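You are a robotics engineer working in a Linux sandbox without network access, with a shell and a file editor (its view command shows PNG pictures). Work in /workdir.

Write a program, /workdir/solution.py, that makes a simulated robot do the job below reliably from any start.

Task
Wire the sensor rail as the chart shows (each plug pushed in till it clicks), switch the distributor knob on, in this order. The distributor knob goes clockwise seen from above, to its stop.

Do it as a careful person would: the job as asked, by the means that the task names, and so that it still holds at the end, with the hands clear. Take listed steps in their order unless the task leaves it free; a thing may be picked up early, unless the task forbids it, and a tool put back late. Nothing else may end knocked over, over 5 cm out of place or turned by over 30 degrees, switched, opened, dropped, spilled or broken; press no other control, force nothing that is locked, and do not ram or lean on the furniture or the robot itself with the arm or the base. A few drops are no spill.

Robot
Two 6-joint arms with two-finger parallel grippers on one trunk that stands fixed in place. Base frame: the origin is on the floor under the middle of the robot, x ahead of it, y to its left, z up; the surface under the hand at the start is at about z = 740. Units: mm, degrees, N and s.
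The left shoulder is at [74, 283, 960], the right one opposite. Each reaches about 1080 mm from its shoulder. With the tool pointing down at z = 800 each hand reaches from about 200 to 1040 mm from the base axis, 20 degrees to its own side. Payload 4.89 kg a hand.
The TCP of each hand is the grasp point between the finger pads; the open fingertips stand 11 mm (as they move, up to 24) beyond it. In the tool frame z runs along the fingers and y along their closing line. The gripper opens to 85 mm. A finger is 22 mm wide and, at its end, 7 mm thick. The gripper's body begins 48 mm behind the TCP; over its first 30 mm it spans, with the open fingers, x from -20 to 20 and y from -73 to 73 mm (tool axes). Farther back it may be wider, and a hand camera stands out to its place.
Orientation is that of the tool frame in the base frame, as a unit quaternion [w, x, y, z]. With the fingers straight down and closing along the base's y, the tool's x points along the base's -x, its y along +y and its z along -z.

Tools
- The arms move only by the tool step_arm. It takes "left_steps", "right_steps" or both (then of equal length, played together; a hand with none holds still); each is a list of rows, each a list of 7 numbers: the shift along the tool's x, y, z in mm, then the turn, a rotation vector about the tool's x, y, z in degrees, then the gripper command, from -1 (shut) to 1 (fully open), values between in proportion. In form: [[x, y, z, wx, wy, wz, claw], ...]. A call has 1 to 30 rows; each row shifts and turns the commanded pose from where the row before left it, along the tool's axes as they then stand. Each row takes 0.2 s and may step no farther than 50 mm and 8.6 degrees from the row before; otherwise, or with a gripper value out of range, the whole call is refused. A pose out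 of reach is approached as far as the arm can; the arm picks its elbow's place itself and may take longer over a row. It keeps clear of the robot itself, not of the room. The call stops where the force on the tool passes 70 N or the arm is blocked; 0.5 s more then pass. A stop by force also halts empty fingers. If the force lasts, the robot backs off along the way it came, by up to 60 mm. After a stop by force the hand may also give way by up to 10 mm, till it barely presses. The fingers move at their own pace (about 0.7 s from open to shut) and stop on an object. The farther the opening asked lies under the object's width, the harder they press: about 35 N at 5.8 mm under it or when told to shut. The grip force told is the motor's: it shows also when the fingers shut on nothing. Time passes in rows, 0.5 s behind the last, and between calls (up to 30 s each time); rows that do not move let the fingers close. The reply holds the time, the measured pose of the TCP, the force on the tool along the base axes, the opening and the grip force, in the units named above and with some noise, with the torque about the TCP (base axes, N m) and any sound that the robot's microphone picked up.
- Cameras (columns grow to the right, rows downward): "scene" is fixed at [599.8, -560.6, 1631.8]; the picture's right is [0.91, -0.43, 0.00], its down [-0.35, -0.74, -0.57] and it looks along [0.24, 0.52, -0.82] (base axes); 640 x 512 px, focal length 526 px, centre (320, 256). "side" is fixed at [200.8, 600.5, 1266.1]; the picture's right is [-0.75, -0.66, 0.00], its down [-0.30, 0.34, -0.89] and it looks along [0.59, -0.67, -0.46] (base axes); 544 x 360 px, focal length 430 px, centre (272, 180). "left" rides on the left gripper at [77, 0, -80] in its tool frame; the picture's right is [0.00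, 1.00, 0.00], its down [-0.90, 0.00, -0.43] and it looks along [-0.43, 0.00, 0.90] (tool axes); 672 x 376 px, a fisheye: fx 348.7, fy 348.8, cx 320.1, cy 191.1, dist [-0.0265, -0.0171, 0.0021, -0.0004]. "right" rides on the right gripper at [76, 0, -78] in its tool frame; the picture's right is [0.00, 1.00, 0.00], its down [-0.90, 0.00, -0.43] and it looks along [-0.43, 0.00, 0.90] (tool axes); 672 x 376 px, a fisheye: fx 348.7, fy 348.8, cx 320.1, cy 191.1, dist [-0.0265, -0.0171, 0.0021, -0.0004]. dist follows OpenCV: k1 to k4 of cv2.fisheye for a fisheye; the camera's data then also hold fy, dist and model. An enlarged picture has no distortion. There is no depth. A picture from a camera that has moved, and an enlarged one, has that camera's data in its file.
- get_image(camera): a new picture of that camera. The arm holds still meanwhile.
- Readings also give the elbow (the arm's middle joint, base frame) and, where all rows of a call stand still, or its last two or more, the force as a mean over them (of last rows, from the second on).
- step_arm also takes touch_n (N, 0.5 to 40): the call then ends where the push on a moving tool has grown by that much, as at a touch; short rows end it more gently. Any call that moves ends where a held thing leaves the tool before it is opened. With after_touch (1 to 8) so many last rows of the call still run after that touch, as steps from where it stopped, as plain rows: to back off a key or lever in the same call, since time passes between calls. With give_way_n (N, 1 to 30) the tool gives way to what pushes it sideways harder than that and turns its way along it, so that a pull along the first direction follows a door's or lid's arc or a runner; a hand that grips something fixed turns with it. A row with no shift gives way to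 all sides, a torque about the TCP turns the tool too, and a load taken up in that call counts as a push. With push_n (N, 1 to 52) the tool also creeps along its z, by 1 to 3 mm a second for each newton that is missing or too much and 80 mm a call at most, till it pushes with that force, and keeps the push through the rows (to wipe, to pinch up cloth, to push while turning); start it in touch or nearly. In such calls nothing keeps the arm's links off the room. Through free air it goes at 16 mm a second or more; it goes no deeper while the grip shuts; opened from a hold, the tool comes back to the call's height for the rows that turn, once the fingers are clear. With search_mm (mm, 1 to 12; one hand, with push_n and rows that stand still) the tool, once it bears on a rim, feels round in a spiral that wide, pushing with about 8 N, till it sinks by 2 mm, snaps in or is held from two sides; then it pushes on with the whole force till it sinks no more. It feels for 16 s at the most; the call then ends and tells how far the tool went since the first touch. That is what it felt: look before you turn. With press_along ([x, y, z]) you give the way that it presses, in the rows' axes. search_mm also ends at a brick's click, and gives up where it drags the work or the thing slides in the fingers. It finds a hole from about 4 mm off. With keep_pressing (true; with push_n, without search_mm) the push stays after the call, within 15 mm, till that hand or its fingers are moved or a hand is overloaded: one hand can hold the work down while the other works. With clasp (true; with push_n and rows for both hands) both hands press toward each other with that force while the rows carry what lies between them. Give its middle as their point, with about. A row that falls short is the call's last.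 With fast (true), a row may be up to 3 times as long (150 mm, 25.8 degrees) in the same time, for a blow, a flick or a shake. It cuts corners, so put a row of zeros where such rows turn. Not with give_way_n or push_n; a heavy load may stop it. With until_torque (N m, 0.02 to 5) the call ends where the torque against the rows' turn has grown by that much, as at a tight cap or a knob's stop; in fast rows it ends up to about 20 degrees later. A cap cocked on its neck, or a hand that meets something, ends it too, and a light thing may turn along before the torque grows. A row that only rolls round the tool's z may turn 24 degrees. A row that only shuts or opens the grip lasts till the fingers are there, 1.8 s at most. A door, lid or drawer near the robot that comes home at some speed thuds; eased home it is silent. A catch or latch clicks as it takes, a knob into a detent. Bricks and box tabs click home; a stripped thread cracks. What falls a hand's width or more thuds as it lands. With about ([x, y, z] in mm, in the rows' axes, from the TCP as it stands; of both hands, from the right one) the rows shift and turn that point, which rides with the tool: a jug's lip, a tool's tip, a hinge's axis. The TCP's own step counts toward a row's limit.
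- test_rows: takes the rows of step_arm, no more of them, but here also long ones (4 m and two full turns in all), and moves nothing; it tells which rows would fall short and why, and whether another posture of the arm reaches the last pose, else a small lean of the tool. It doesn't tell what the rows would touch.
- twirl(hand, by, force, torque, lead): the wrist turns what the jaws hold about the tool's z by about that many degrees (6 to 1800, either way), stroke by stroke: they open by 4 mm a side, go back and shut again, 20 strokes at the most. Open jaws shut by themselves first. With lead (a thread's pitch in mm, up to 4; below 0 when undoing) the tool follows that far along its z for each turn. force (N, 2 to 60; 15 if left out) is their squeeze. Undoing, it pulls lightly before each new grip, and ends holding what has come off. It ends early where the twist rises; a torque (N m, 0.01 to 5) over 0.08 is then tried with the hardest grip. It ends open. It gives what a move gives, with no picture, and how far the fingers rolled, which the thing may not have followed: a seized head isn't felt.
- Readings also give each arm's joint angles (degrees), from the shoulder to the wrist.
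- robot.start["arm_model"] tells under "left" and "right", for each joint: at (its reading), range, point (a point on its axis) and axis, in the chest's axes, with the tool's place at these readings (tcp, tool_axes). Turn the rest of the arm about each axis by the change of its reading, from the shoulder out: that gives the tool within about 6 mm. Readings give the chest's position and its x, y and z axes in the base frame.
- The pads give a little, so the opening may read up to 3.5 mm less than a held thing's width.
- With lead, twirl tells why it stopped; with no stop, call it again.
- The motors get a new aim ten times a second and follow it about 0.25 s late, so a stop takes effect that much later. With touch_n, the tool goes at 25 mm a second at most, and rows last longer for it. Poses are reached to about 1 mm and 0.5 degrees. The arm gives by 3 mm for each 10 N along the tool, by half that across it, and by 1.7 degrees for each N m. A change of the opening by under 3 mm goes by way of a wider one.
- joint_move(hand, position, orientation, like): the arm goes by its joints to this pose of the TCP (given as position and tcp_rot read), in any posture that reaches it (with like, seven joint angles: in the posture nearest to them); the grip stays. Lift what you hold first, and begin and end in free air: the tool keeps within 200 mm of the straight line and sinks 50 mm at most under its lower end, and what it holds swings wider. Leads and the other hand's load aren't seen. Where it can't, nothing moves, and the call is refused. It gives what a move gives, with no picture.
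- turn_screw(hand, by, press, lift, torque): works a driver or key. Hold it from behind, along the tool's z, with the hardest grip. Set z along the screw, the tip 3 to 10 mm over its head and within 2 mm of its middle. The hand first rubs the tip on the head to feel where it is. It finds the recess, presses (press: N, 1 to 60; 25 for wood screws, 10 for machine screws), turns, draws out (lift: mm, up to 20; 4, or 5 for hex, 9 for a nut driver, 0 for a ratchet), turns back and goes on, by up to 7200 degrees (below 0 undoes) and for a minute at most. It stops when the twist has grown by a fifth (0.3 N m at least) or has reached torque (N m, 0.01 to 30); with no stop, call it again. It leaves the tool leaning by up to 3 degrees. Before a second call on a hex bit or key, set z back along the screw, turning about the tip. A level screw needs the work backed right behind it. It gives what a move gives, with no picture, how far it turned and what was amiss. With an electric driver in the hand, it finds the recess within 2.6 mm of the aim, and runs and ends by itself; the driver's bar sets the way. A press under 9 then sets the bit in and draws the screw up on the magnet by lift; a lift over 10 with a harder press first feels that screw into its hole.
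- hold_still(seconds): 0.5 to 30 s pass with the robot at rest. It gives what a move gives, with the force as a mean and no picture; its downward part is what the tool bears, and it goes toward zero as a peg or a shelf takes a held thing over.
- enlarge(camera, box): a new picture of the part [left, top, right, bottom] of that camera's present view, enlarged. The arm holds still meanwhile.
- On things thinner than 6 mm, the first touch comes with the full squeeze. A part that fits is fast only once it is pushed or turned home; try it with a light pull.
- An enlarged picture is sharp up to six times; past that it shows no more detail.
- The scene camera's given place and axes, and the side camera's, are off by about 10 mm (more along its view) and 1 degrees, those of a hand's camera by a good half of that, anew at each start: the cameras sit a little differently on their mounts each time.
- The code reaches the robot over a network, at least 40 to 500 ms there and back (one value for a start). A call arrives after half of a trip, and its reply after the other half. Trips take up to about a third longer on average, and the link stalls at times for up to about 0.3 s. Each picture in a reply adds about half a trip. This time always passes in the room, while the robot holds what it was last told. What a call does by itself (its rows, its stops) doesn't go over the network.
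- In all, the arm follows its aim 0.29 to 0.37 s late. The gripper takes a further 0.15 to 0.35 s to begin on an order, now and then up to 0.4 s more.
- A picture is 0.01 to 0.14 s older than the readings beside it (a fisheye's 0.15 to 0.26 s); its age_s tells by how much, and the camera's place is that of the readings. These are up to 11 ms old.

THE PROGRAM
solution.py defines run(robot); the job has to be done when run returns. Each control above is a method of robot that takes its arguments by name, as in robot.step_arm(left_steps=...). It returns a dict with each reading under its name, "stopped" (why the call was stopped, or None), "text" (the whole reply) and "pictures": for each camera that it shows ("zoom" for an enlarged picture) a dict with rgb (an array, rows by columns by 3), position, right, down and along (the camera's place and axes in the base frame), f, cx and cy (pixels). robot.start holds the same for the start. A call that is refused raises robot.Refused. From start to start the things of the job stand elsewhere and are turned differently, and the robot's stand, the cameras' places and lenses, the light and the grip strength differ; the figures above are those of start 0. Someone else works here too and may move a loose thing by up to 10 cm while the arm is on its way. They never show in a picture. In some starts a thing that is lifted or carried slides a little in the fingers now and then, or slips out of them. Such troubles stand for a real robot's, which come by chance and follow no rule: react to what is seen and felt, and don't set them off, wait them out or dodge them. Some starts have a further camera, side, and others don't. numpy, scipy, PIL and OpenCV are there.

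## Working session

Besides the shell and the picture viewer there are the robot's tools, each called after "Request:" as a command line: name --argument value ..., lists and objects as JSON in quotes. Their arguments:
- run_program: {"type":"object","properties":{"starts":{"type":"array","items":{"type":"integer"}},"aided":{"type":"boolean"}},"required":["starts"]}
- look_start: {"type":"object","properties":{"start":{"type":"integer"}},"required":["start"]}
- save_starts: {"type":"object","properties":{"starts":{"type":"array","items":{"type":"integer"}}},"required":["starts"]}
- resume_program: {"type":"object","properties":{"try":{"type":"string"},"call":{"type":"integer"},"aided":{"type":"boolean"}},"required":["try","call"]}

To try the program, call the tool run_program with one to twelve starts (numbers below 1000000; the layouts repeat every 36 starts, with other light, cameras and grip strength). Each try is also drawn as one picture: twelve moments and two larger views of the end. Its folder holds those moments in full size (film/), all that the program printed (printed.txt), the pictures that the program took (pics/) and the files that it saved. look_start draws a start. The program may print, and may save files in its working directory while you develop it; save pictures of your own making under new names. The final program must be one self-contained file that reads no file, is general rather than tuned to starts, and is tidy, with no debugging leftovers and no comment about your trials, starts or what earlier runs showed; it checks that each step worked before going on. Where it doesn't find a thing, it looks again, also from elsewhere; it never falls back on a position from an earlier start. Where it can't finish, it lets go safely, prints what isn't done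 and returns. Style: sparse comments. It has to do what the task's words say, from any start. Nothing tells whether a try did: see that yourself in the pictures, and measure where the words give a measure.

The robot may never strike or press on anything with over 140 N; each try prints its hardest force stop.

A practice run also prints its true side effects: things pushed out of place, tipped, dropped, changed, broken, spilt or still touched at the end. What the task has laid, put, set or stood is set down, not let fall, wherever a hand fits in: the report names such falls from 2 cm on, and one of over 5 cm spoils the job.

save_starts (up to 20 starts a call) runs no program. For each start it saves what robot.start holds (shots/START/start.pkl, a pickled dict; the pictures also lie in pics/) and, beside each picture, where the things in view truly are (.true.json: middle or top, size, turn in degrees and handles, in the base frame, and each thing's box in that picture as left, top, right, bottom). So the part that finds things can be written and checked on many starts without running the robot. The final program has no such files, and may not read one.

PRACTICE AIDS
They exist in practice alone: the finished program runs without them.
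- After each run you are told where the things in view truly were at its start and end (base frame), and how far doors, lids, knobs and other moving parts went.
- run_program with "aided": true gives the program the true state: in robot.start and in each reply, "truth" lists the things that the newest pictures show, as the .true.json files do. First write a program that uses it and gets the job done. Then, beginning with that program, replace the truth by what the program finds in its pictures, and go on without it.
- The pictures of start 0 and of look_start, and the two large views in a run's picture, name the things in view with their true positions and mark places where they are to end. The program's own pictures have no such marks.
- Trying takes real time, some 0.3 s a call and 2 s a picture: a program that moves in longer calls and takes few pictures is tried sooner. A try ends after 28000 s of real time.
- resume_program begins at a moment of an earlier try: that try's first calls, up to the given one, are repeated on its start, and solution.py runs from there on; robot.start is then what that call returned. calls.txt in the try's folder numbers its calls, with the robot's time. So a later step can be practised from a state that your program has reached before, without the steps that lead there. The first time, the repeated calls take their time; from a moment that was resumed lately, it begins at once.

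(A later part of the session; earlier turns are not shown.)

```bash
cd /workdir && ls && cat build.sh && wc -l src/*.py && cat src/a_base.py
```

```text
build.sh
cam.py
dl.py
lib0.py
lib1.py
mont.py
off.py
pics
runs
shots
show.py
solution.py
src
start0
t1.py
t2.py
t3.py
t4.py
t5.py
t6.py
tops.py
v
cd /workdir; cat src/a_base.py src/b_see.py src/c_plan.py src/d_job.py "$@" > solution.py; python -c "import ast;ast.parse(open('solution.py').read())"
  386 src/a_base.py
  294 src/b_see.py
  157 src/c_plan.py
  390 src/d_job.py
   65 src/dev.py
   17 src/x_collect.py
   62 src/x_lift.py
 1371 total
"""Wire the sensor rail as its chart shows, then switch the distributor on.

Lengths are in mm and angles in degrees. Once the rail is found, all places are in the rail frame: its origin
is on the table under the middle of the distributor's socket face, x points into the sockets, y left, z up.
"""
import itertools
from dataclasses import dataclass, replace
from functools import cache

import cv2
import numpy as np
from scipy.ndimage import map_coordinates
from scipy.optimize import least_squares, minimize
from scipy.spatial import cKDTree
from scipy.spatial.transform import Rotation

CHART = [("CLAMP", "PORT 2", "yellow"), ("STOP", "PORT 1", "yellow"), ("LIFT", "PORT 5", "black"),
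         ("EJECT", "PORT 4", "black"), ("PART", "PORT 8", "yellow"), ("TOOL", "PORT 6", "yellow")]

TABLE_Z = 740.0
PORTS = {f"PORT {n}": 135.0 - 30 * n for n in range(1, 9)}
SOCKETS = {"CLAMP": 290.0, "STOP": 230.0, "LIFT": 170.0, **PORTS, "EJECT": -170.0, "PART": -230.0, "TOOL": -290.0}
SOCKET_Z = 45.0
RAIL_TOP = 77.0
PLATE_END, PLATE_TOP = 326.0, 25.0
SEATED_X = -17.0
KNOB = np.array([35.0, 75.0, 83.0])
LAMP = np.array([36.0, 15.0, 79.0])

# Places along a plug's axis, from its middle.
TAIL, BODY_REAR, BODY_MIDDLE, BODY_FRONT, TIP = -27.0, -17.0, -5.0, 7.0, 27.0
PLUG_R = 7.0
CABLE_R = 2.3
CABLE_LENGTH = 382.0

MOST_DOUBT = 40.0

FINGERTIP = 23.6
OPENING = 22.0
X, Y, Z = np.eye(3)


class Trouble(Exception):
    """A step that did not work."""


def unit(v):
    v = np.asarray(v, float)
    return v / (np.linalg.norm(v, axis=-1, keepdims=True) + 1e-12)


def heading(yaw):
    a = np.radians(yaw)
    return np.stack([np.cos(a), np.sin(a), np.zeros_like(a)], -1)


def yaw_of(v):
    v = np.asarray(v)
    return np.degrees(np.arctan2(v[..., 1], v[..., 0]))


def wrap(angle):
    return (angle + 180) % 360 - 180


def turn(axes, *angles):
    return Rotation.from_euler(axes, angles if len(angles) > 1 else angles[0], degrees=True).as_matrix()


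def tool_axes(yaw=0.0, pitch=0.0, roll=0.0):
    """Fingers down, leaning ahead by pitch, with the hand's camera behind them."""
    return turn("ZYX", yaw, -pitch, roll) @ np.diag([-1.0, 1.0, -1.0])


def lattice(origin, down, right, rows, cols):
    return origin + np.asarray(rows)[:, None, None] * down + np.asarray(cols)[None, :, None] * right


def socket_point(name):
    return np.array([0.0, SOCKETS[name], SOCKET_Z])


class View:
    """A picture with its camera. mount corrects the camera's given pose; frame is the frame of all points."""

    def __init__(self, picture, mount=np.zeros(6), frame=(np.eye(3), np.zeros(3))):
        self.picture = picture
        self.rgb = picture["rgb"]
        axes = Rotation.from_matrix(np.array([picture[k] for k in ("right", "down", "along")]).T).as_matrix()
        self.eye = frame[0].T @ (np.asarray(picture["position"]) + axes @ mount[:3] - frame[1])
        self.axes = frame[0].T @ axes @ Rotation.from_rotvec(mount[3:], degrees=True).as_matrix()
        self.focal = np.array([picture["f"], picture.get("fy", picture["f"])])
        self.centre = np.array([picture["cx"], picture["cy"]])
        self.dist = picture["dist"] if picture.get("model") == "fisheye" else None

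    def project(self, points):
        q = (np.asarray(points, float) - self.eye) @ self.axes
        if self.dist is None:
            return q[..., :2] / np.maximum(q[..., 2:], 1e-3) * self.focal + self.centre
        r = np.hypot(q[..., 0], q[..., 1]) + 1e-9
        t = np.arctan2(r, q[..., 2])
        bent = t * (1 + sum(k * t ** (2 * i + 2) for i, k in enumerate(self.dist)))
        return q[..., :2] * (bent / r)[..., None] * self.focal + self.centre

    def warp(self, points):
        """The colours at a lattice of points, and which of the points are in the picture."""
        uv = self.project(points).astype(np.float32)
        rows, cols = self.rgb.shape[:2]
        seen = (uv > 1).all(-1) & (uv[..., 0] < cols - 2) & (uv[..., 1] < rows - 2)
        image = cv2.remap(self.rgb, uv[..., 0], uv[..., 1], cv2.INTER_LINEAR, borderMode=cv2.BORDER_REPLICATE)
        return image.astype(np.float32), seen

    def at_height(self, points, z):
        """Where the lines of sight through the points reach the height z."""
        sight = np.asarray(points, float) - self.eye
        return self.eye + sight * ((z - self.eye[2]) / sight[..., 2])[..., None]


class Hand:
    def __init__(self, robot, side):
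        self.robot, self.side = robot, side
        self.sign = 1 if side == "left" else -1
        self.frame = (np.eye(3), np.zeros(3))
        self.mount = np.zeros(6)
        self.claw = 1.0
        self.heard = ""
        self.parked = False
        self._read(robot.start)
        self.aim = self.measured
        self.lens = robot.start["pictures"][side]
        camera = View(self.lens, frame=self.measured)
        self.camera_at, self.camera_axes = camera.eye, camera.axes

        model = robot.start["arm_model"][side]
        points, axes = np.array(model["point"]), np.array(model["axis"])
        self.shoulder = points[0] + robot.start["chest position"]
        self.arm_length = sum(np.linalg.norm(np.cross(points[i + 1] - points[i], axes[1])) for i in (2, 3))
        self.arm_offset = abs((points[6] - points[0]) @ axes[1])
        self.wrist_link = abs((points[6] - points[4]) @ axes[5])
        self.tool_length = abs((np.array(model["tcp"]) - points[5]) @ axes[6])

    def _read(self, reply):
        w, x, y, z = reply[f"{self.side}_tcp_rot"]
        self.measured = (Rotation.from_quat([x, y, z, w]).as_matrix(), np.array(reply[f"{self.side}_position"]))
        self.reply = reply
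        self.opening = reply[f"{self.side}_opening"]
        self.heard += " ".join(line for line in reply["text"].splitlines() if line.startswith("heard"))

    @property
    def position(self):
        return self.frame[0].T @ (self.measured[1] - self.frame[1])

    @property
    def axes(self):
        return self.frame[0].T @ self.measured[0]

    @property
    def target(self):
        return self.frame[0].T @ (self.aim[1] - self.frame[1])

    @property
    def force(self):
        return self.frame[0].T @ self.reply[f"{self.side}_ft_force"]

    def point(self, in_tool):
        return self.position + self.axes @ in_tool

    def spare_reach(self, position, axes):
        """How far the arm is from being stretched out at this pose."""
        along = self.frame[0] @ axes[:, 2]
        wrist = self.frame[0] @ position + self.frame[1] - self.tool_length * along - self.shoulder
        out = np.hypot(*wrist[:2])
        if out < 2 * self.arm_offset:
            return -100.0
        ahead = heading(yaw_of(wrist) + self.sign * np.degrees(np.arcsin(self.arm_offset / out)))
        link = unit(np.cross(along, np.cross(Z, ahead)))
        inner = wrist - self.wrist_link * link * np.sign(link @ ahead)
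        return self.arm_length - np.hypot(inner @ ahead, inner[2])

    def move(self, position, axes=None, **how):
        return self.follow([(position, axes)], **how)

    def shift(self, by, **how):
        return self.move(self.target + by, **how)

    def follow(self, poses, opening=None, step=35.0, settle=0, **limits):
        """Go through the poses in straight lines. Returns why the robot stopped, or None."""
        if opening is not None:
            self.claw = float(np.clip(opening / 42.5 - 1, -1, 1))
        self.parked = False
        rot, pos = self.aim
        rows = []
        for position, axes in poses:
            goal = self.frame[0] @ position + self.frame[1]
            spin = np.zeros(3) if axes is None else Rotation.from_matrix(rot.T @ self.frame[0] @ axes).as_rotvec()
            n = max(1, int(np.ceil(max(np.linalg.norm(goal - pos) / step, np.degrees(np.linalg.norm(spin)) / 8))))
            stride = (goal - pos) / n
            for _ in range(n):
                row = [*(rot.T @ stride), *np.degrees(spin / n), self.claw]
                rot, pos = rot @ Rotation.from_rotvec(spin / n).as_matrix(), pos + stride
                rows.append(([float(v) for v in row], (rot, pos)))
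        rows += [([0.0] * 6 + [self.claw], (rot, pos))] * settle
        for first in range(0, len(rows), 30):
            batch = rows[first:first + 30]
            self._read(self.robot.step_arm(**{f"{self.side}_steps": [row for row, _ in batch]}, **limits))
            self.aim = batch[-1][1]
            if self.reply["stopped"]:
                self.aim = self.measured
                return self.reply["stopped"]
        if np.linalg.norm(self.force) < 3:
            # The robot's own aim is not reported, so ours is drawn toward where the unloaded tool really is.
            error = self.measured[1] - pos
            share = 1.0 if np.linalg.norm(error) > 6 else 0.3
            twist = Rotation.from_matrix(rot.T @ self.measured[0]).as_rotvec()
            self.aim = (rot @ Rotation.from_rotvec(share * twist).as_matrix(), pos + share * error)
        return None

    def go(self, poses, **how):
        """A move through free air that has to arrive."""
        stopped = self.follow(poses, **how)
        if stopped or np.linalg.norm(self.position - poses[-1][0]) > 10:
            raise Trouble(f"the {self.side} hand did not arrive: {stopped or 'it fell short'}")

    def grip(self, opening):
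        self.shift(np.zeros(3), opening=opening)

    def trim(self, error_of, tolerance, tries=4):
        """Nudge the tool till error_of() is small: the joints stick, so one move may miss by a millimetre or two."""
        for _ in range(tries):
            if np.linalg.norm(error_of()) < tolerance:
                break
            self.shift(0.8 * error_of())

    def camera_pose(self, eye, axes):
        """The tool's pose that puts the camera at eye."""
        return eye - axes @ (self.camera_at + self.camera_axes @ self.mount[:3]), axes

    def facing(self, point, distance, axes):
        return self.camera_pose(point - distance * axes @ self.camera_axes[:, 2], axes)

    def look(self, at=None):
        """A picture from the hand's camera, enlarged around the points at, if given."""
        if at is None:
            return View(self.robot.get_image(camera=self.side)["pictures"][self.side], self.mount, self.frame)
        rot, pos = self.measured
        lens = dict(self.lens, position=pos + rot @ self.camera_at)
        lens["right"], lens["down"], lens["along"] = (rot @ self.camera_axes).T
        uv = View(lens, self.mount, self.frame).project(np.reshape(at, (-1, 3)))
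        size = np.array(self.lens["rgb"].shape[1::-1])
        low = np.clip(uv.min(0) - 3, 0, size - 40)
        high = np.clip(uv.max(0) + 3, low + 40, size)
        reply = self.robot.enlarge(camera=self.side, box=[int(v) for v in (*low, *high)])
        return View(reply["pictures"]["zoom"], self.mount, self.frame)

    def rise(self, height):
        """Straight up to this height over the table."""
        lack = TABLE_Z + height - self.measured[1][2]
        return [(self.target + lack * Z, None)] if lack > 5 else []

    def park(self):
        if not self.parked:
            place = self.frame[0].T @ (np.array([380.0, 680.0 * self.sign, 1130.0]) - self.frame[1])
            self.follow(self.rise(200) + [(place, self.frame[0].T @ tool_axes())], step=48)
            self.parked = True


def disc(radius, inner=-1.0):
    r = np.hypot(*np.mgrid[-int(radius):int(radius) + 1, -int(radius):int(radius) + 1])
    return ((r <= radius) & (r > inner)).astype(np.float32)


def mean_over(image, kernel):
    return cv2.filter2D(image, -1, kernel / kernel.sum())


def peaks(score, radius, floor):
    """Local maxima as (row, column), the best first."""
    top = (score >= cv2.dilate(score, disc(radius).astype(np.uint8))) & (score > floor)
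    found = []
    for p in sorted(np.argwhere(top), key=lambda p: -score[tuple(p)]):
        if all(np.hypot(*(p - q)) > radius for q in found):
            found.append(p)
    return found


def spot_distributor(view):
    """A rough rail frame from the big amber block in a picture, or None."""
    ground = lattice(Z * (TABLE_Z + RAIL_TOP), X, Y, np.arange(300, 1150, 2.0), np.arange(-700, 700, 2.0))
    image, seen = view.warp(ground)
    hue, saturation, value = cv2.split(cv2.cvtColor(image.astype(np.uint8), cv2.COLOR_RGB2HSV))
    amber = (seen & (hue > 15) & (hue < 34) & (saturation > 130) & (value > 45)).astype(np.float32)
    solid = (mean_over(amber, disc(9)) > 0.45).astype(np.uint8)
    count, labels, stats, _ = cv2.connectedComponentsWithStats(solid)
    for label in 1 + np.argsort(-stats[1:count, cv2.CC_STAT_AREA]):
        points = ground[labels == label][:, :2]
        spread, directions = np.linalg.eigh(np.cov(points.T)) if len(points) > 1200 else (np.zeros(2), None)
        if 200 < np.sqrt(12 * spread[1]) < 330 and np.sqrt(12 * spread[0]) < 130:
            inward = directions[:, 0] * np.sign(directions[0, 0])
            back = np.percentile((points - points.mean(0)) @ inward, 97)
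            return turn("z", yaw_of(inward)), np.array([*(points.mean(0) + (back - 48) * inward), TABLE_Z])
    return None


def find_ports(view):
    """The pixels of the eight port holes, from port 1 on, or None."""
    pitch = 0.25
    face = lattice(SOCKET_Z * Z, -Z, -Y, np.arange(-55, 55, pitch), np.arange(-190, 190, pitch))
    image, seen = view.warp(face)
    red, chroma = image[..., 0], image[..., 0] - image[..., 2]
    rim = disc(5.5 / pitch, 4 / pitch)
    bright = mean_over(red, rim) + 5
    amber = np.minimum(mean_over(chroma, rim) / bright, 0.6)
    score = (1 - mean_over(red, disc(2.6 / pitch)) / bright) * np.maximum(amber, 0)
    score *= cv2.erode(seen.astype(np.uint8), disc(24).astype(np.uint8), borderValue=0)
    spots = np.array(peaks(score, 10 / pitch, 0.12)[:12])
    if len(spots) < 8:
        return None
    holes = []
    offsets = np.mgrid[-18:19, -18:19]
    for row, col in spots:
        patch = red[row - 18:row + 19, col - 18:col + 19]
        dark, light = np.percentile(patch, [10, 75])
        weight = np.clip((0.3 * dark + 0.7 * light - patch) / (0.5 * (light - dark) + 1e-6), 0, 1) * disc(18)
        holes.append(face[row, col] - pitch * (offsets * weight).sum((1, 2)) @ [Z, Y] / weight.sum())
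    basis = np.vander(np.arange(8.0), 4)
    for chosen in itertools.combinations(holes, 8):
        row = np.array(sorted(chosen, key=lambda p: -p[1]))
        even = basis @ np.linalg.lstsq(basis, row, rcond=None)[0]
        if np.abs(row - even).max() < 0.6 and 150 < row[0, 1] - row[7, 1] < 300:
            return view.project(row)
    return None


def fit_mount(hand, sightings):
    """Fit the camera's mounting error and the rail frame to the port holes seen from several poses."""
    ports = np.array([socket_point(name) for name in PORTS])

    def frame_of(v):
        return turn("z", v[9]), v[6:9].copy()

    def residuals(v):
        errors = [v[:3] / 10, v[3:6], [(v[8] - TABLE_Z) / 5]]
        for picture, pixels in sightings:
            view = View(picture, v[:6], frame_of(v))
            mm_per_pixel = np.linalg.norm(ports - view.eye, axis=1)[:, None] / view.focal
            errors.append(((view.project(ports) - pixels) * mm_per_pixel).ravel() / 0.3)
        return np.concatenate(errors)

    fit = least_squares(residuals, [*hand.mount, *hand.frame[1], yaw_of(hand.frame[0][:, 0])], loss="soft_l1")
    hand.mount, hand.frame = fit.x[:6], frame_of(fit.x)
    return 0.3 * np.sqrt(np.mean(fit.fun[7:].reshape(len(sightings), -1) ** 2, axis=1))


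def calibrate(hand):
    middle = SOCKET_Z * Z
    toward = 0.6 * yaw_of(hand.frame[0].T @ (hand.frame[1] - hand.shoulder))
    poses = [(330, 0, 18, 0), (250, 28, 20, 0), (230, 0, 36, 0), (250, -28, 20, 0), (240, 0, 2, 0),
             (250, 0, 22, 18), (250, 0, 22, -18), (380, 0, 10, 0), (300, 15, 30, 0), (300, -15, 30, 0)]
    sightings = []
    for count, (nearest, yaw, pitch, roll) in enumerate(poses, 1):
        axes = tool_axes(toward + yaw, pitch, roll)
        options = (hand.facing(middle, distance, axes) for distance in range(nearest, 480, 15))
        pose = next((p for p in options if hand.spare_reach(*p) > 15), None)
        if pose is None or hand.follow([pose], opening=85, settle=3):
            continue
        span = 150 if sightings else 175
        view = hand.look(lattice(middle, Z, Y, [-30, 30], [-span, span]))
        pixels = find_ports(view)
        if pixels is not None:
            sightings.append((view.picture, pixels))
            errors = fit_mount(hand, sightings)
            if errors.max() > 0.6 and len(sightings) > 3:
                del sightings[errors.argmax()]
                errors = fit_mount(hand, sightings)
            if count >= 7 and len(sightings) >= 5 and errors.max() < 0.6:
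                return
    raise Trouble(f"the {hand.side} camera could not make out the distributor's ports")


def find_rail(hand):
    for y, pitch in ((-100, 20), (-300, 15), (100, 15), (-100, 35), (-100, 0)):
        hand.follow([(np.array([470.0, y, 1150.0]), tool_axes(0, pitch))], opening=0, settle=1)
        frame = spot_distributor(hand.look())
        if frame is not None:
            return frame
    raise Trouble("the distributor was not found")
```

```bash
cd /workdir && cat src/b_see.py
```

```text
def sample(image, cells):
    flat = np.reshape(cells, (-1, 2)).T
    return map_coordinates(image, flat, order=1, mode="nearest").reshape(np.shape(cells)[:-1])


def distance_to(point, points):
    return np.linalg.norm(points - point, axis=-1).min()


def rail_blocks():
    """The rail as boxes, each given by its spans in x, y and z."""
    blocks = [((1, 55), (-PLATE_END, PLATE_END), (0, PLATE_TOP)), ((0, 55), (-126, 126), (PLATE_TOP, RAIL_TOP))]
    return blocks + [((0, 55), (y - 19, y + 19), (PLATE_TOP, RAIL_TOP)) for y in SOCKETS.values() if abs(y) > 126]


class TopView:
    """Pictures from one viewpoint, laid flat on the table: how yellow and how black each place is."""

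    def __init__(self, views, xs, ys, pitch=1.0, height=4.0):
        self.view, self.pitch, self.height = views[0], pitch, height
        self.corner = np.array([xs[0], ys[0]], float)
        self.ground = lattice(height * Z, X, Y, np.arange(*xs, pitch), np.arange(*ys, pitch))
        hidden = np.zeros(self.ground.shape[:2], np.uint8)
        for spans in rail_blocks() + [((30, 400), (-PLATE_END, PLATE_END), (0, 1))]:
            outline = self.cells(list(itertools.product(*spans)))[:, ::-1]
            cv2.fillConvexPoly(hidden, cv2.convexHull(outline.round().astype(np.int32)), 1)
        hidden = cv2.dilate(hidden, disc(1.5 / pitch).astype(np.uint8))
        self.known = np.zeros(hidden.shape, np.float32)
        self.colour = {"yellow": self.known.copy(), "black": self.known.copy()}
        self.image = np.zeros(self.ground.shape, np.float32)
        for view in views:
            image, seen = view.warp(self.ground)
            seen &= hidden == 0
            light = image[seen & (self.ground[..., 0] > -280)]
            if len(light) < 100:
                continue
            image /= np.median(light[light.sum(1) >= np.median(light.sum(1))], axis=0)
            value = image.max(-1)
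            tint = (image[..., 0] + image[..., 1]) / 2 - image[..., 2]
            plain = np.where(seen & (tint < 0.25 * value), 150 * value, 130).clip(0, 255).astype(np.uint8)
            small = cv2.resize(plain, None, fx=pitch / 2, fy=pitch / 2, interpolation=cv2.INTER_AREA)
            backdrop = cv2.resize(cv2.medianBlur(small, 23), value.shape[::-1]).astype(np.float32) / 150 + 0.01
            yellow = tint / (0.7 * value + 0.3 * backdrop + 0.05)
            self.colour["yellow"][seen] = np.clip((yellow - 0.15) / 0.4, 0, 1)[seen]
            self.colour["black"][seen] = np.clip((0.75 - value / backdrop) / 0.4, 0, 1)[seen]
            self.known[seen] = np.clip(backdrop / 0.25 - 1, 0, 1)[seen]
            self.image[seen] = image[seen]
        self.colour["black"] *= 1 - self.colour["yellow"]

    def cells(self, points):
        return (self.view.at_height(points, self.height)[..., :2] - self.corner) / self.pitch

    def at(self, image, points):
        return sample(image, self.cells(points))

    def hide(self, plug):
        line = self.cells(plug.along(np.array([TAIL + 3, TIP])))[:, ::-1].round().astype(np.int32)
        for image in (self.known, *self.colour.values()):
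            cv2.polylines(image, [line], False, 0, round(16 / self.pitch))


@dataclass(eq=False)
class Plug:
    colour: str
    position: np.ndarray
    yaw: float
    score: float = 1.0
    socket: str = None
    dip: float = 0.0

    @property
    def axes(self):
        return turn("ZY", self.yaw, self.dip)

    def along(self, u):
        way = heading(self.yaw) * np.cos(np.radians(self.dip)) - Z * np.sin(np.radians(self.dip))
        return self.position + np.multiply.outer(u, way)


@cache
def seated_plug(colour, socket):
    return Plug(colour, socket_point(socket) + SEATED_X * X, 0.0, socket=socket)


def still_seated(top, plug):
    """Whether the rear of a plug shows where it was pushed in."""
    shown = []
    for across in (-2, 0, 2):
        points = plug.along(np.arange(TAIL - 6, BODY_REAR, 1.5)) + across * Y
        known = top.at(top.known, points)
        shown.append(1 - (known * (1 - top.at(top.colour[plug.colour], points))).sum() / (known.sum() + 1))
    return max(shown) > 0.45


def plug_likeness(top, shade, positions, yaws):
    """How much the colour map looks like a plug with its cable at each of these poses, up to about 1."""
    ahead, left = heading(yaws)[..., None, :], heading(yaws + 90)[..., None, :]

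    def patch(us, vs):
        u, v = np.array(list(itertools.product(us, vs)), float).T[..., None]
        return top.at(shade, positions[..., None, :] + u * ahead + v * left).mean(-1)

    body = np.array([patch(us, (side * 2, side * 5)) for us in ((-16, -12, -8), (-3, 1, 5)) for side in (-1, 1)])
    flanks = np.array([patch((-16, -9, -2, 5), (side * 11,)) for side in (-1, 1)])
    shoulders = np.array([patch((-23, -27, -31), (side * 7,)) for side in (-1, 1)])
    cable = patch((-22, -26, -31, -36), (0,))
    collar, beyond = patch((11, 15), (-4, 0, 4)), patch((32, 37), (0,))
    clutter = 0.4 * flanks.min(0) + 0.3 * flanks.mean(0) + 0.4 * shoulders.min(0) + 0.1 * shoulders.mean(0)
    return 0.4 * body.min(0) + 0.35 * body.mean(0) + 0.25 * cable - clutter - 0.3 * collar - 0.1 * beyond


def find_plugs(top, colour, most, floor=0.36):
    """The plugs of one colour that lie on the table, the clearest first."""
    shade = cv2.GaussianBlur(top.colour[colour], None, 0.8 / top.pitch)
    every = slice(None, None, round(2 / top.pitch))
    thick = (mean_over(shade * top.known, disc(5.5 / top.pitch)) > 0.4)[every, every]
    bodies = top.view.at_height(top.ground[every, every][thick], PLUG_R)
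    bodies = bodies[np.argsort(-top.at(mean_over(shade, disc(6 / top.pitch)), bodies))[:2500]]
    yaws = np.arange(-180, 180, 12.0)
    middles = bodies[:, None] - BODY_MIDDLE * heading(yaws)
    scores = plug_likeness(top, shade, middles, np.broadcast_to(yaws, middles.shape[:2]))
    plugs = []
    for i in np.argsort(-scores.max(1)):
        k = scores[i].argmax()
        if scores[i, k] < floor or len(plugs) == most:
            break
        if all(distance_to(bodies[i], p.along(np.arange(TAIL - 8, TIP, 2))) > 10 for p in plugs):
            plugs.append(Plug(colour, middles[i, k], yaws[k], scores[i, k]))
    return plugs


def trace(top, plug, ends, stride=4.0, beam=250):
    """Follow the cable from a plug by a beam search. Returns {end: (cost, path)} for the ends that it reaches."""
    own = cv2.GaussianBlur(top.colour[plug.colour], None, 1.2 / top.pitch)
    other = cv2.dilate(sum(top.colour.values()) - top.colour[plug.colour], disc(1 / top.pitch).astype(np.uint8))
    miss = np.minimum(np.clip(1 - own / 0.85, 0, 1) ** 2, 1 - 0.75 * np.maximum(other, 1 - top.known))
    ends = [end for end in ends if end is not plug and end.colour == plug.colour]
    tails, necks = (top.cells([p.along(u) for p in ends + [plug]]) * top.pitch for u in (TAIL, BODY_REAR))
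    inward = yaw_of(necks - tails)
    angle = np.radians(inward[-1] + np.array([165, 172, 180, 188, 195]))
    place, bend, cost = np.tile(tails[-1], (5, 1)), np.zeros(5), np.zeros(5)
    bends = np.radians([-24, -16, -11, -7, -3, 0, 3, 7, 11, 16, 24])
    history, arrivals = [], {}
    for step in range(1, int(1.12 * CABLE_LENGTH / stride)):
        parent = np.repeat(np.arange(len(cost)), len(bends))
        new_bend = np.tile(bends, len(cost))
        angle = angle[parent] + new_bend
        place = place[parent] + stride * np.stack([np.cos(angle), np.sin(angle)], -1)
        cost = cost[parent] + 15 * (new_bend - bend[parent]) ** 2 + 2 * new_bend ** 2
        cost += 2 * sample(miss, place / top.pitch)
        order = np.argsort(cost)
        key = np.column_stack([place[order] / 2, angle[order] / 0.12]).round() @ [1e7, 1e3, 1]
        keep = order[np.sort(np.unique(key, return_index=True)[1])[:beam]]
        place, angle, cost = place[keep], angle[keep], cost[keep]
        bend = 0.6 * bend[parent[keep]] + 0.4 * new_bend[keep]
        history.append((place, parent[keep]))
        surplus = step * stride - CABLE_LENGTH
        if surplus < -90:
            continue
        for end, tail, way_in in zip(ends, tails, inward):
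            total = cost + (np.linalg.norm(place - tail, axis=1) / 3) ** 2 + (surplus / 9) ** 2
            total += (wrap(np.degrees(angle) - way_in) / 20) ** 2
            if total.min() < arrivals.get(end, (60,))[0]:
                arrivals[end] = (total.min(), step, total.argmin())
    found = {}
    for end, (total, steps, index) in arrivals.items():
        path = []
        for places, parents in history[steps - 1::-1]:
            path.append(places[index])
            index = parents[index]
        path = np.array([tails[-1]] + path[::-1]) + top.corner
        run = stride * np.arange(len(path))
        drop = [SOCKET_Z, 42, 20 if plug.socket and end.socket else CABLE_R]
        heights = [np.interp(s, [0, 30, 190], drop) if p.socket else CABLE_R + 0 * s for p, s in ((plug, run), (end, run[::-1]))]
        found[end] = (total, top.view.at_height(np.column_stack([path, np.full(len(path), top.height)]), np.maximum(*heights)))
    return found


@dataclass(eq=False)
class Lead:
    """Its ends are the left and the right plug as seen from the cable's middle; path runs from left to right."""
    ends: tuple
    path: np.ndarray
    doubt: float = 0.0

    @property
    def colour(self):
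        return self.ends[0].colour

    @property
    def loose(self):
        return [plug for plug in self.ends if plug.socket is None]

    def path_from(self, plug):
        return self.path if plug is self.ends[0] else self.path[::-1]

    def has(self, plug):
        return any(end.colour == plug.colour and np.linalg.norm(end.position - plug.position) < 9 for end in self.ends)


def find_leads(top, colour, count, seated, before):
    """Up to count leads of a colour. Plugs that still lie where they lay before are taken to keep their partners."""
    plugs = seated + find_plugs(top, colour, 2 * count - len(seated) + 3)
    options = {}
    for plug in plugs:
        for end, (cost, path) in trace(top, plug, plugs).items():
            cost += sum(20 * max(0.0, 0.8 - p.score) for p in (plug, end))
            owners = [next((lead for lead in before if lead.has(p)), None) for p in (plug, end)]
            cost += -4 if owners[0] and owners[0] is owners[1] else 3 * sum(o is not None for o in owners)
            middle = path[len(path) // 2]
            leftward = np.cross(end.position - middle, plug.position - middle)[2] > 0
            lead = Lead((plug, end), path, cost) if leftward else Lead((end, plug), path[::-1], cost)
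            pair = frozenset(lead.ends)
            if lead.loose and cost < (options[pair].doubt if pair in options else MOST_DOUBT):
                options[pair] = lead
    choices = (c for n in range(count + 1) for c in itertools.combinations(options.values(), n)
               if len({end for lead in c for end in lead.ends}) == 2 * n)
    return list(min(choices, key=lambda c: sum(lead.doubt - MOST_DOUBT * (3 - len(lead.loose)) for lead in c)))


def close_view(view, point):
    return TopView([view], (point[0] - 65, point[0] + 65), (point[1] - 65, point[1] + 65), 0.25, PLUG_R)


def find_again(top, guess):
    """The plug nearest to where one was seen before, or None if none is near."""
    near = [p for p in find_plugs(top, guess.colour, 6, 0.25) if abs(wrap(p.yaw - guess.yaw)) < 40
            and np.linalg.norm(p.position - guess.position) < 22]
    return max(near, key=lambda p: p.score - np.linalg.norm(p.position - guess.position) / 50, default=None)


def outline_contrast(top, shade, plug, blur):
    """How sharply the colour ends along the outline of a plug."""
    us = np.array([-25.0, -23, -21, -19.5, *np.linspace(-14, 6, 9)])
    radii = np.interp(us, [-26.5, -17, -16], [2.8, 4.6, 6.8])[:, None]
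    way, sight = plug.axes[:, 0], unit(top.view.eye - plug.position)
    side = unit(np.cross(sight, way))
    arc = np.radians(np.arange(-50, 51, 20))[:, None]
    rim = plug.along(BODY_FRONT + 0.4) + 6.8 * (np.cos(arc) * np.cross(way, side) + np.sin(arc) * side)
    points = np.concatenate([plug.along(us) + radii * side, plug.along(us) - radii * side, rim])
    outward = np.repeat([side, -side, way], [len(us), len(us), len(arc)], axis=0)
    inner, outer = top.at(shade, np.array([points - blur * outward, points + blur * outward]))
    return (inner - outer).mean()


def fit_plug(tops, guess):
    """A plug's pose from close views. It may lie aslant or on a cable; guess is its pose as if it lay flat in the first."""
    def flat(v):
        return replace(guess, position=np.array([v[0], v[1], PLUG_R]), yaw=v[2] * 3)

    def raised(v):
        plug = flat(v)
        ends = tops[0].view.at_height(plug.along(np.array([BODY_REAR, BODY_FRONT])), PLUG_R + 2 * v[3] + np.array([v[4], -v[4]]))
        way = unit(ends[1] - ends[0])
        return replace(plug, position=ends[1] - BODY_FRONT * way, yaw=float(yaw_of(way)), dip=-np.degrees(np.arcsin(way[2])))

    def fit(model, starts, views, blurs):
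        for blur in blurs:
            shades = [cv2.GaussianBlur(top.colour[guess.colour], None, 0.7 * blur / top.pitch) for top in views]
            cost = lambda v: -np.mean([outline_contrast(top, shade, model(v), blur) for top, shade in zip(views, shades)])
            start = np.array(min(starts, key=cost))
            simplex = start + blur * np.eye(len(start) + 1, len(start), -1)
            best = minimize(cost, start, method="Nelder-Mead", options={"initial_simplex": simplex, "xatol": 0.03, "fatol": 1e-3})
            starts = [best.x]
        return best.x, -best.fun

    starts = [[*guess.along(u)[:2], guess.yaw / 3 + twist] for u in (-3.0, 0.0, 3.0) for twist in (-2, 0, 2)]
    first, _ = fit(flat, starts, tops[:1], (1.5, 0.6))
    level, level_score = fit(flat, [first], tops, (0.6,))
    starts = [[*first, lift, slant] for lift in np.arange(0, 18, 1.0) for slant in np.arange(-4, 9, 1.0)]
    free, free_score = fit(raised, starts, tops, (1.5, 0.6))
    if level_score > 0.9 * free_score:
        return replace(flat(level), score=level_score)
    return replace(raised(free), score=free_score)


def find_cable(top, colour, point, yaw):
    """The place and direction of a cable near where it was seen before, or None."""
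    shifts, yaws = np.meshgrid(np.arange(-12, 12.1, 0.5), yaw + np.arange(-21, 22, 3.0))
    middles = point + shifts[..., None] * heading(np.array(yaw + 90))
    lines = middles[..., None, :] + np.arange(-18, 19, 3)[:, None] * heading(yaws)[..., None, :]
    shade = lambda across: top.at(top.colour[colour], lines + across * heading(yaws + 90)[..., None, :]).mean(-1)
    score = (shade(-1.3) + shade(1.3) - shade(-4) - shade(4)) / 2 - np.abs(shifts) / 80
    best = np.unravel_index(score.argmax(), score.shape)
    return (middles[best], yaws[best]) if score[best] > 0.3 else None


def clutter_beside(top, colours, point, yaw, inner, outer):
    """The area of these colours where the fingers would come down on either side of a point."""
    across = np.arange(inner, outer, 0.5)
    zone = lattice(point, heading(np.array(yaw)), heading(np.array(yaw + 90)), np.arange(-13, 13, 0.5), [*across, *-across])
    return sum((top.at(top.colour[colour], zone) > 0.75).sum() for colour in colours) / 4
```

```bash
cd /workdir && cat src/c_plan.py
```

```text
def grasp_pose(point, yaw, pitch):
    """The tool's pose with its fingertips on either side of the point: on the table, unless the point is raised."""
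    axes = tool_axes(yaw, pitch)
    height = FINGERTIP * np.cos(np.radians(pitch)) + 11 * abs(np.sin(np.radians(pitch))) + max(0.0, point[2] - PLUG_R - 2)
    return point + axes[:, 2] * (height - point[2]) / axes[2, 2], axes


def gripper_gap(pose, points, opening=OPENING):
    """How far the nearest of the points is outside the gripper's outline, which takes in the room between the fingers."""
    x, y, z = ((points - pose[0]) @ pose[1]).T
    back = FINGERTIP - z
    half = opening / 2
    wide = np.interp(back, [6, 9, 38, 50, 95], [half + 6.5, half + 13.5, half + 13.5, half + 31, 68])
    deep = np.interp(back, [36, 40, 58, 62, 106, 110], [11, 14, 14, 20, 20, 56])
    return np.maximum(np.maximum(np.abs(y) - wide, np.abs(x) - deep), -back - 8).min(initial=99.0)


@cache
def rail_points():
    points = [np.stack(np.meshgrid(*(np.linspace(a, b, int(b - a) // 7 + 2) for a, b in spans)), -1).reshape(-1, 3)
              for spans in rail_blocks() + [((20, 50), (60, 90), (RAIL_TOP, 98))]]
    return np.concatenate(points)


@cache
def loop_points(wire):
    """Where the cable of a finished wire is expected to run."""
    a, b = (SOCKETS[name] for name in wire_sockets(wire))
    half, tail = (a - b) / 2, SEATED_X + TAIL
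    apex = tail - 28 - np.sqrt(136 ** 2 - (half - 28) ** 2)
    corners = np.array([(tail, half, SOCKET_Z), (tail - 28, 0.93 * half, 42), (apex + 22, 32, 22), (apex + 6, 18, 15), (apex, 0, 15)])
    leg = np.concatenate([np.linspace(p, q, 12) for p, q in itertools.pairwise(corners)])
    return np.concatenate([leg, leg[::-1] * [1, -1, 1]]) + (a + b) / 2 * Y


def wire_sockets(wire):
    return sorted(wire[:2], key=lambda name: -SOCKETS[name])


def plug_points(plug):
    return plug.along(np.arange(BODY_REAR, TIP - 5, 4))


def crowding(pose, plugs=(), cables=(), opening=OPENING):
    """How much plugs and cables are in the way of a grasp: 0 not at all, 0.6 just touching, up to 1.3."""
    gaps = [gripper_gap(pose, plug_points(plug), opening) - PLUG_R for plug in plugs]
    gaps += [gripper_gap(pose, cable, opening) - CABLE_R for cable in cables]
    return float(np.clip(0.6 - min(gaps, default=99) / 15, 0, 1.3))


@cache
def usual_grasp(plug):
    return grasp_pose(plug.along(BODY_MIDDLE), plug.yaw, 15)


@cache
def crowded_by(plug, lead):
    return crowding(usual_grasp(plug), lead.ends, [lead.path])


@cache
def hindrance(plug, wire):
    """What a finished wire costs a loose plug: it may be in the fingers' way, or enclose the plug."""
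    loop = loop_points(wire)
    area = np.float32([*loop[:, :2], (0, loop[-1, 1]), (0, loop[0, 1])])
    enclosed = np.clip(0.5 + cv2.pointPolygonTest(area, plug.position[:2], True) / 40, 0, 1)
    return max(crowding(usual_grasp(plug), [seated_plug(wire[2], name) for name in wire[:2]], [loop]), 0.8 * enclosed)


def swung(colour, socket, yaw):
    """The loose plug of a lead whose other plug is in the socket, with its half of the cable turned by yaw."""
    bend = np.array([-203, SOCKETS[socket] + np.clip(yaw, -40, 40), PLUG_R])
    return Plug(colour, bend + 190 * heading(np.array(yaw)), yaw)


@cache
def trailing(plug, socket):
    """Where a plug is expected once the other plug of its lead is in the socket: the stiff cable takes it along."""
    aside = plug.position[1] - SOCKETS[socket]
    yaw = yaw_of([plug.position[0] + 203, aside - np.clip(0.3 * aside, -60, 60)])
    return swung(plug.colour, socket, float(np.clip(yaw, -85, 85)))


def relaid(lead, places):
    """The lead as it would lie with its plugs, where a place is given for them, moved to that y."""
    x = np.clip(np.mean([end.position[0] for end in lead.ends]), -160, -90)
    ends = tuple(end if y is None else Plug(end.colour, np.array([x, y, PLUG_R]), 0.0) for end, y in zip(lead.ends, places))
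    tails = np.array([end.along(TAIL) for end in ends])
    bend = tails.mean(0) - 160 * X
    corners = [tails[0], bend + 28 * Y, bend - 28 * Y, tails[1]]
    return Lead(ends, np.concatenate([np.linspace(p, q, 30) for p, q in itertools.pairwise(corners)]))


class Planner:
    """Chooses which lead serves which wire, in what order, and which leads must be moved out of the way first."""

    def __init__(self, leads, wires, can_bring):
        self.leads, self.wires = frozenset(leads), frozenset(wires)
        self.can_bring = cache(can_bring)
        self.best = cache(self._best)

    def step_cost(self, lead, k, wire, leads, wires):
        """Laying a wire from its end k while these leads are still loose and these wires still open."""
        first, second = lead.ends[k], lead.ends[1 - k]
        socket = wire_sockets(wire)[k]
        later = trailing(second, socket)
        apart = (SOCKETS[socket] - second.position[1]) * (1 - 2 * k)
        cost = np.linalg.norm(first.position - socket_point(socket)) / 800 + np.clip((60 - apart) / 50, 0, 2)
        cost += 3 * (not self.can_bring(first, socket)) + crowding(usual_grasp(first), [second])
        for done in CHART:
            if done not in wires:
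                cost += hindrance(first, done) + max(hindrance(second, done), hindrance(later, done))
        return cost + sum(crowded_by(first, other) + 0.4 * crowded_by(later, other) for other in leads if other is not lead)

    def _best(self, leads, wires):
        options = []
        for lead, wire, k in itertools.product(leads, wires, (0, 1)):
            if lead.colour == wire[2]:
                rest, steps = self.best(leads - {lead}, wires - {wire})
                options.append((self.step_cost(lead, k, wire, leads, wires) + rest, [(lead, k, wire)] + steps))
        return min(options, key=lambda option: option[0], default=(0.0, []))

    def order(self):
        return self.best(self.leads, self.wires)[1]

    def lead_cost(self, steps, index, lead):
        """What the lead of one step costs the whole order if it lies like this."""
        leads, wires = {s[0] for s in steps[index + 1:]}, self.wires - {s[2] for s in steps[:index]}
        own = min(self.step_cost(lead, k, steps[index][2], leads, wires) for k in (0, 1))
        return own + sum(crowded_by(other.ends[k], lead) + 0.4 * crowded_by(trailing(other.ends[1 - k], wire_sockets(wire)[k]), lead)
                         for other, k, wire in steps[:index])

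    def shifts(self, steps, index):
        """Ways to move the lead of a step by putting its plugs down elsewhere: (gain, plug to move first, its spot)."""
        lead = steps[index][0]
        now = self.lead_cost(steps, index, lead)
        left, right = (end.position[1] for end in lead.ends)
        for y in np.arange(-480, 481, 15.0):
            choices = [(y, None)] * (45 < y - right < 130) + [(None, y)] * (45 < left - y < 130) + [(y + 27, y - 27)]
            for places in choices:
                new = relaid(lead, places)
                moved = [k for k in ((0, 1) if y > (left + right) / 2 else (1, 0)) if places[k] is not None]
                cost = self.lead_cost(steps, index, new)
                for k in moved:
                    cost += 0.2 + np.linalg.norm(new.ends[k].position - lead.ends[k].position) / 800
                    cost += sum(0.6 * crowded_by(new.ends[k], other) + 0.6 * crowded_by(lead.ends[k], other) for other in self.leads - {lead})
                    cost += sum(hindrance(new.ends[k], done) for done in CHART if done not in self.wires)
                yield now - cost, lead.ends[moved[0]], new.ends[moved[0]]

    def clearing_move(self, steps):
        """The best move to make before the first step, as (plug, spot), or None if none is worth its while."""
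        wire = steps[0][2]
        concerned = [i for i, (lead, _, _) in enumerate(steps) if i == 0 or max(hindrance(end, wire) for end in lead.ends) > 0.25]
        options = [shift for i in concerned for shift in self.shifts(steps, i) if shift[0] > (0.5 if i == 0 else 0.05)]
        return max(options, key=lambda shift: shift[0])[1:] if options else None
```

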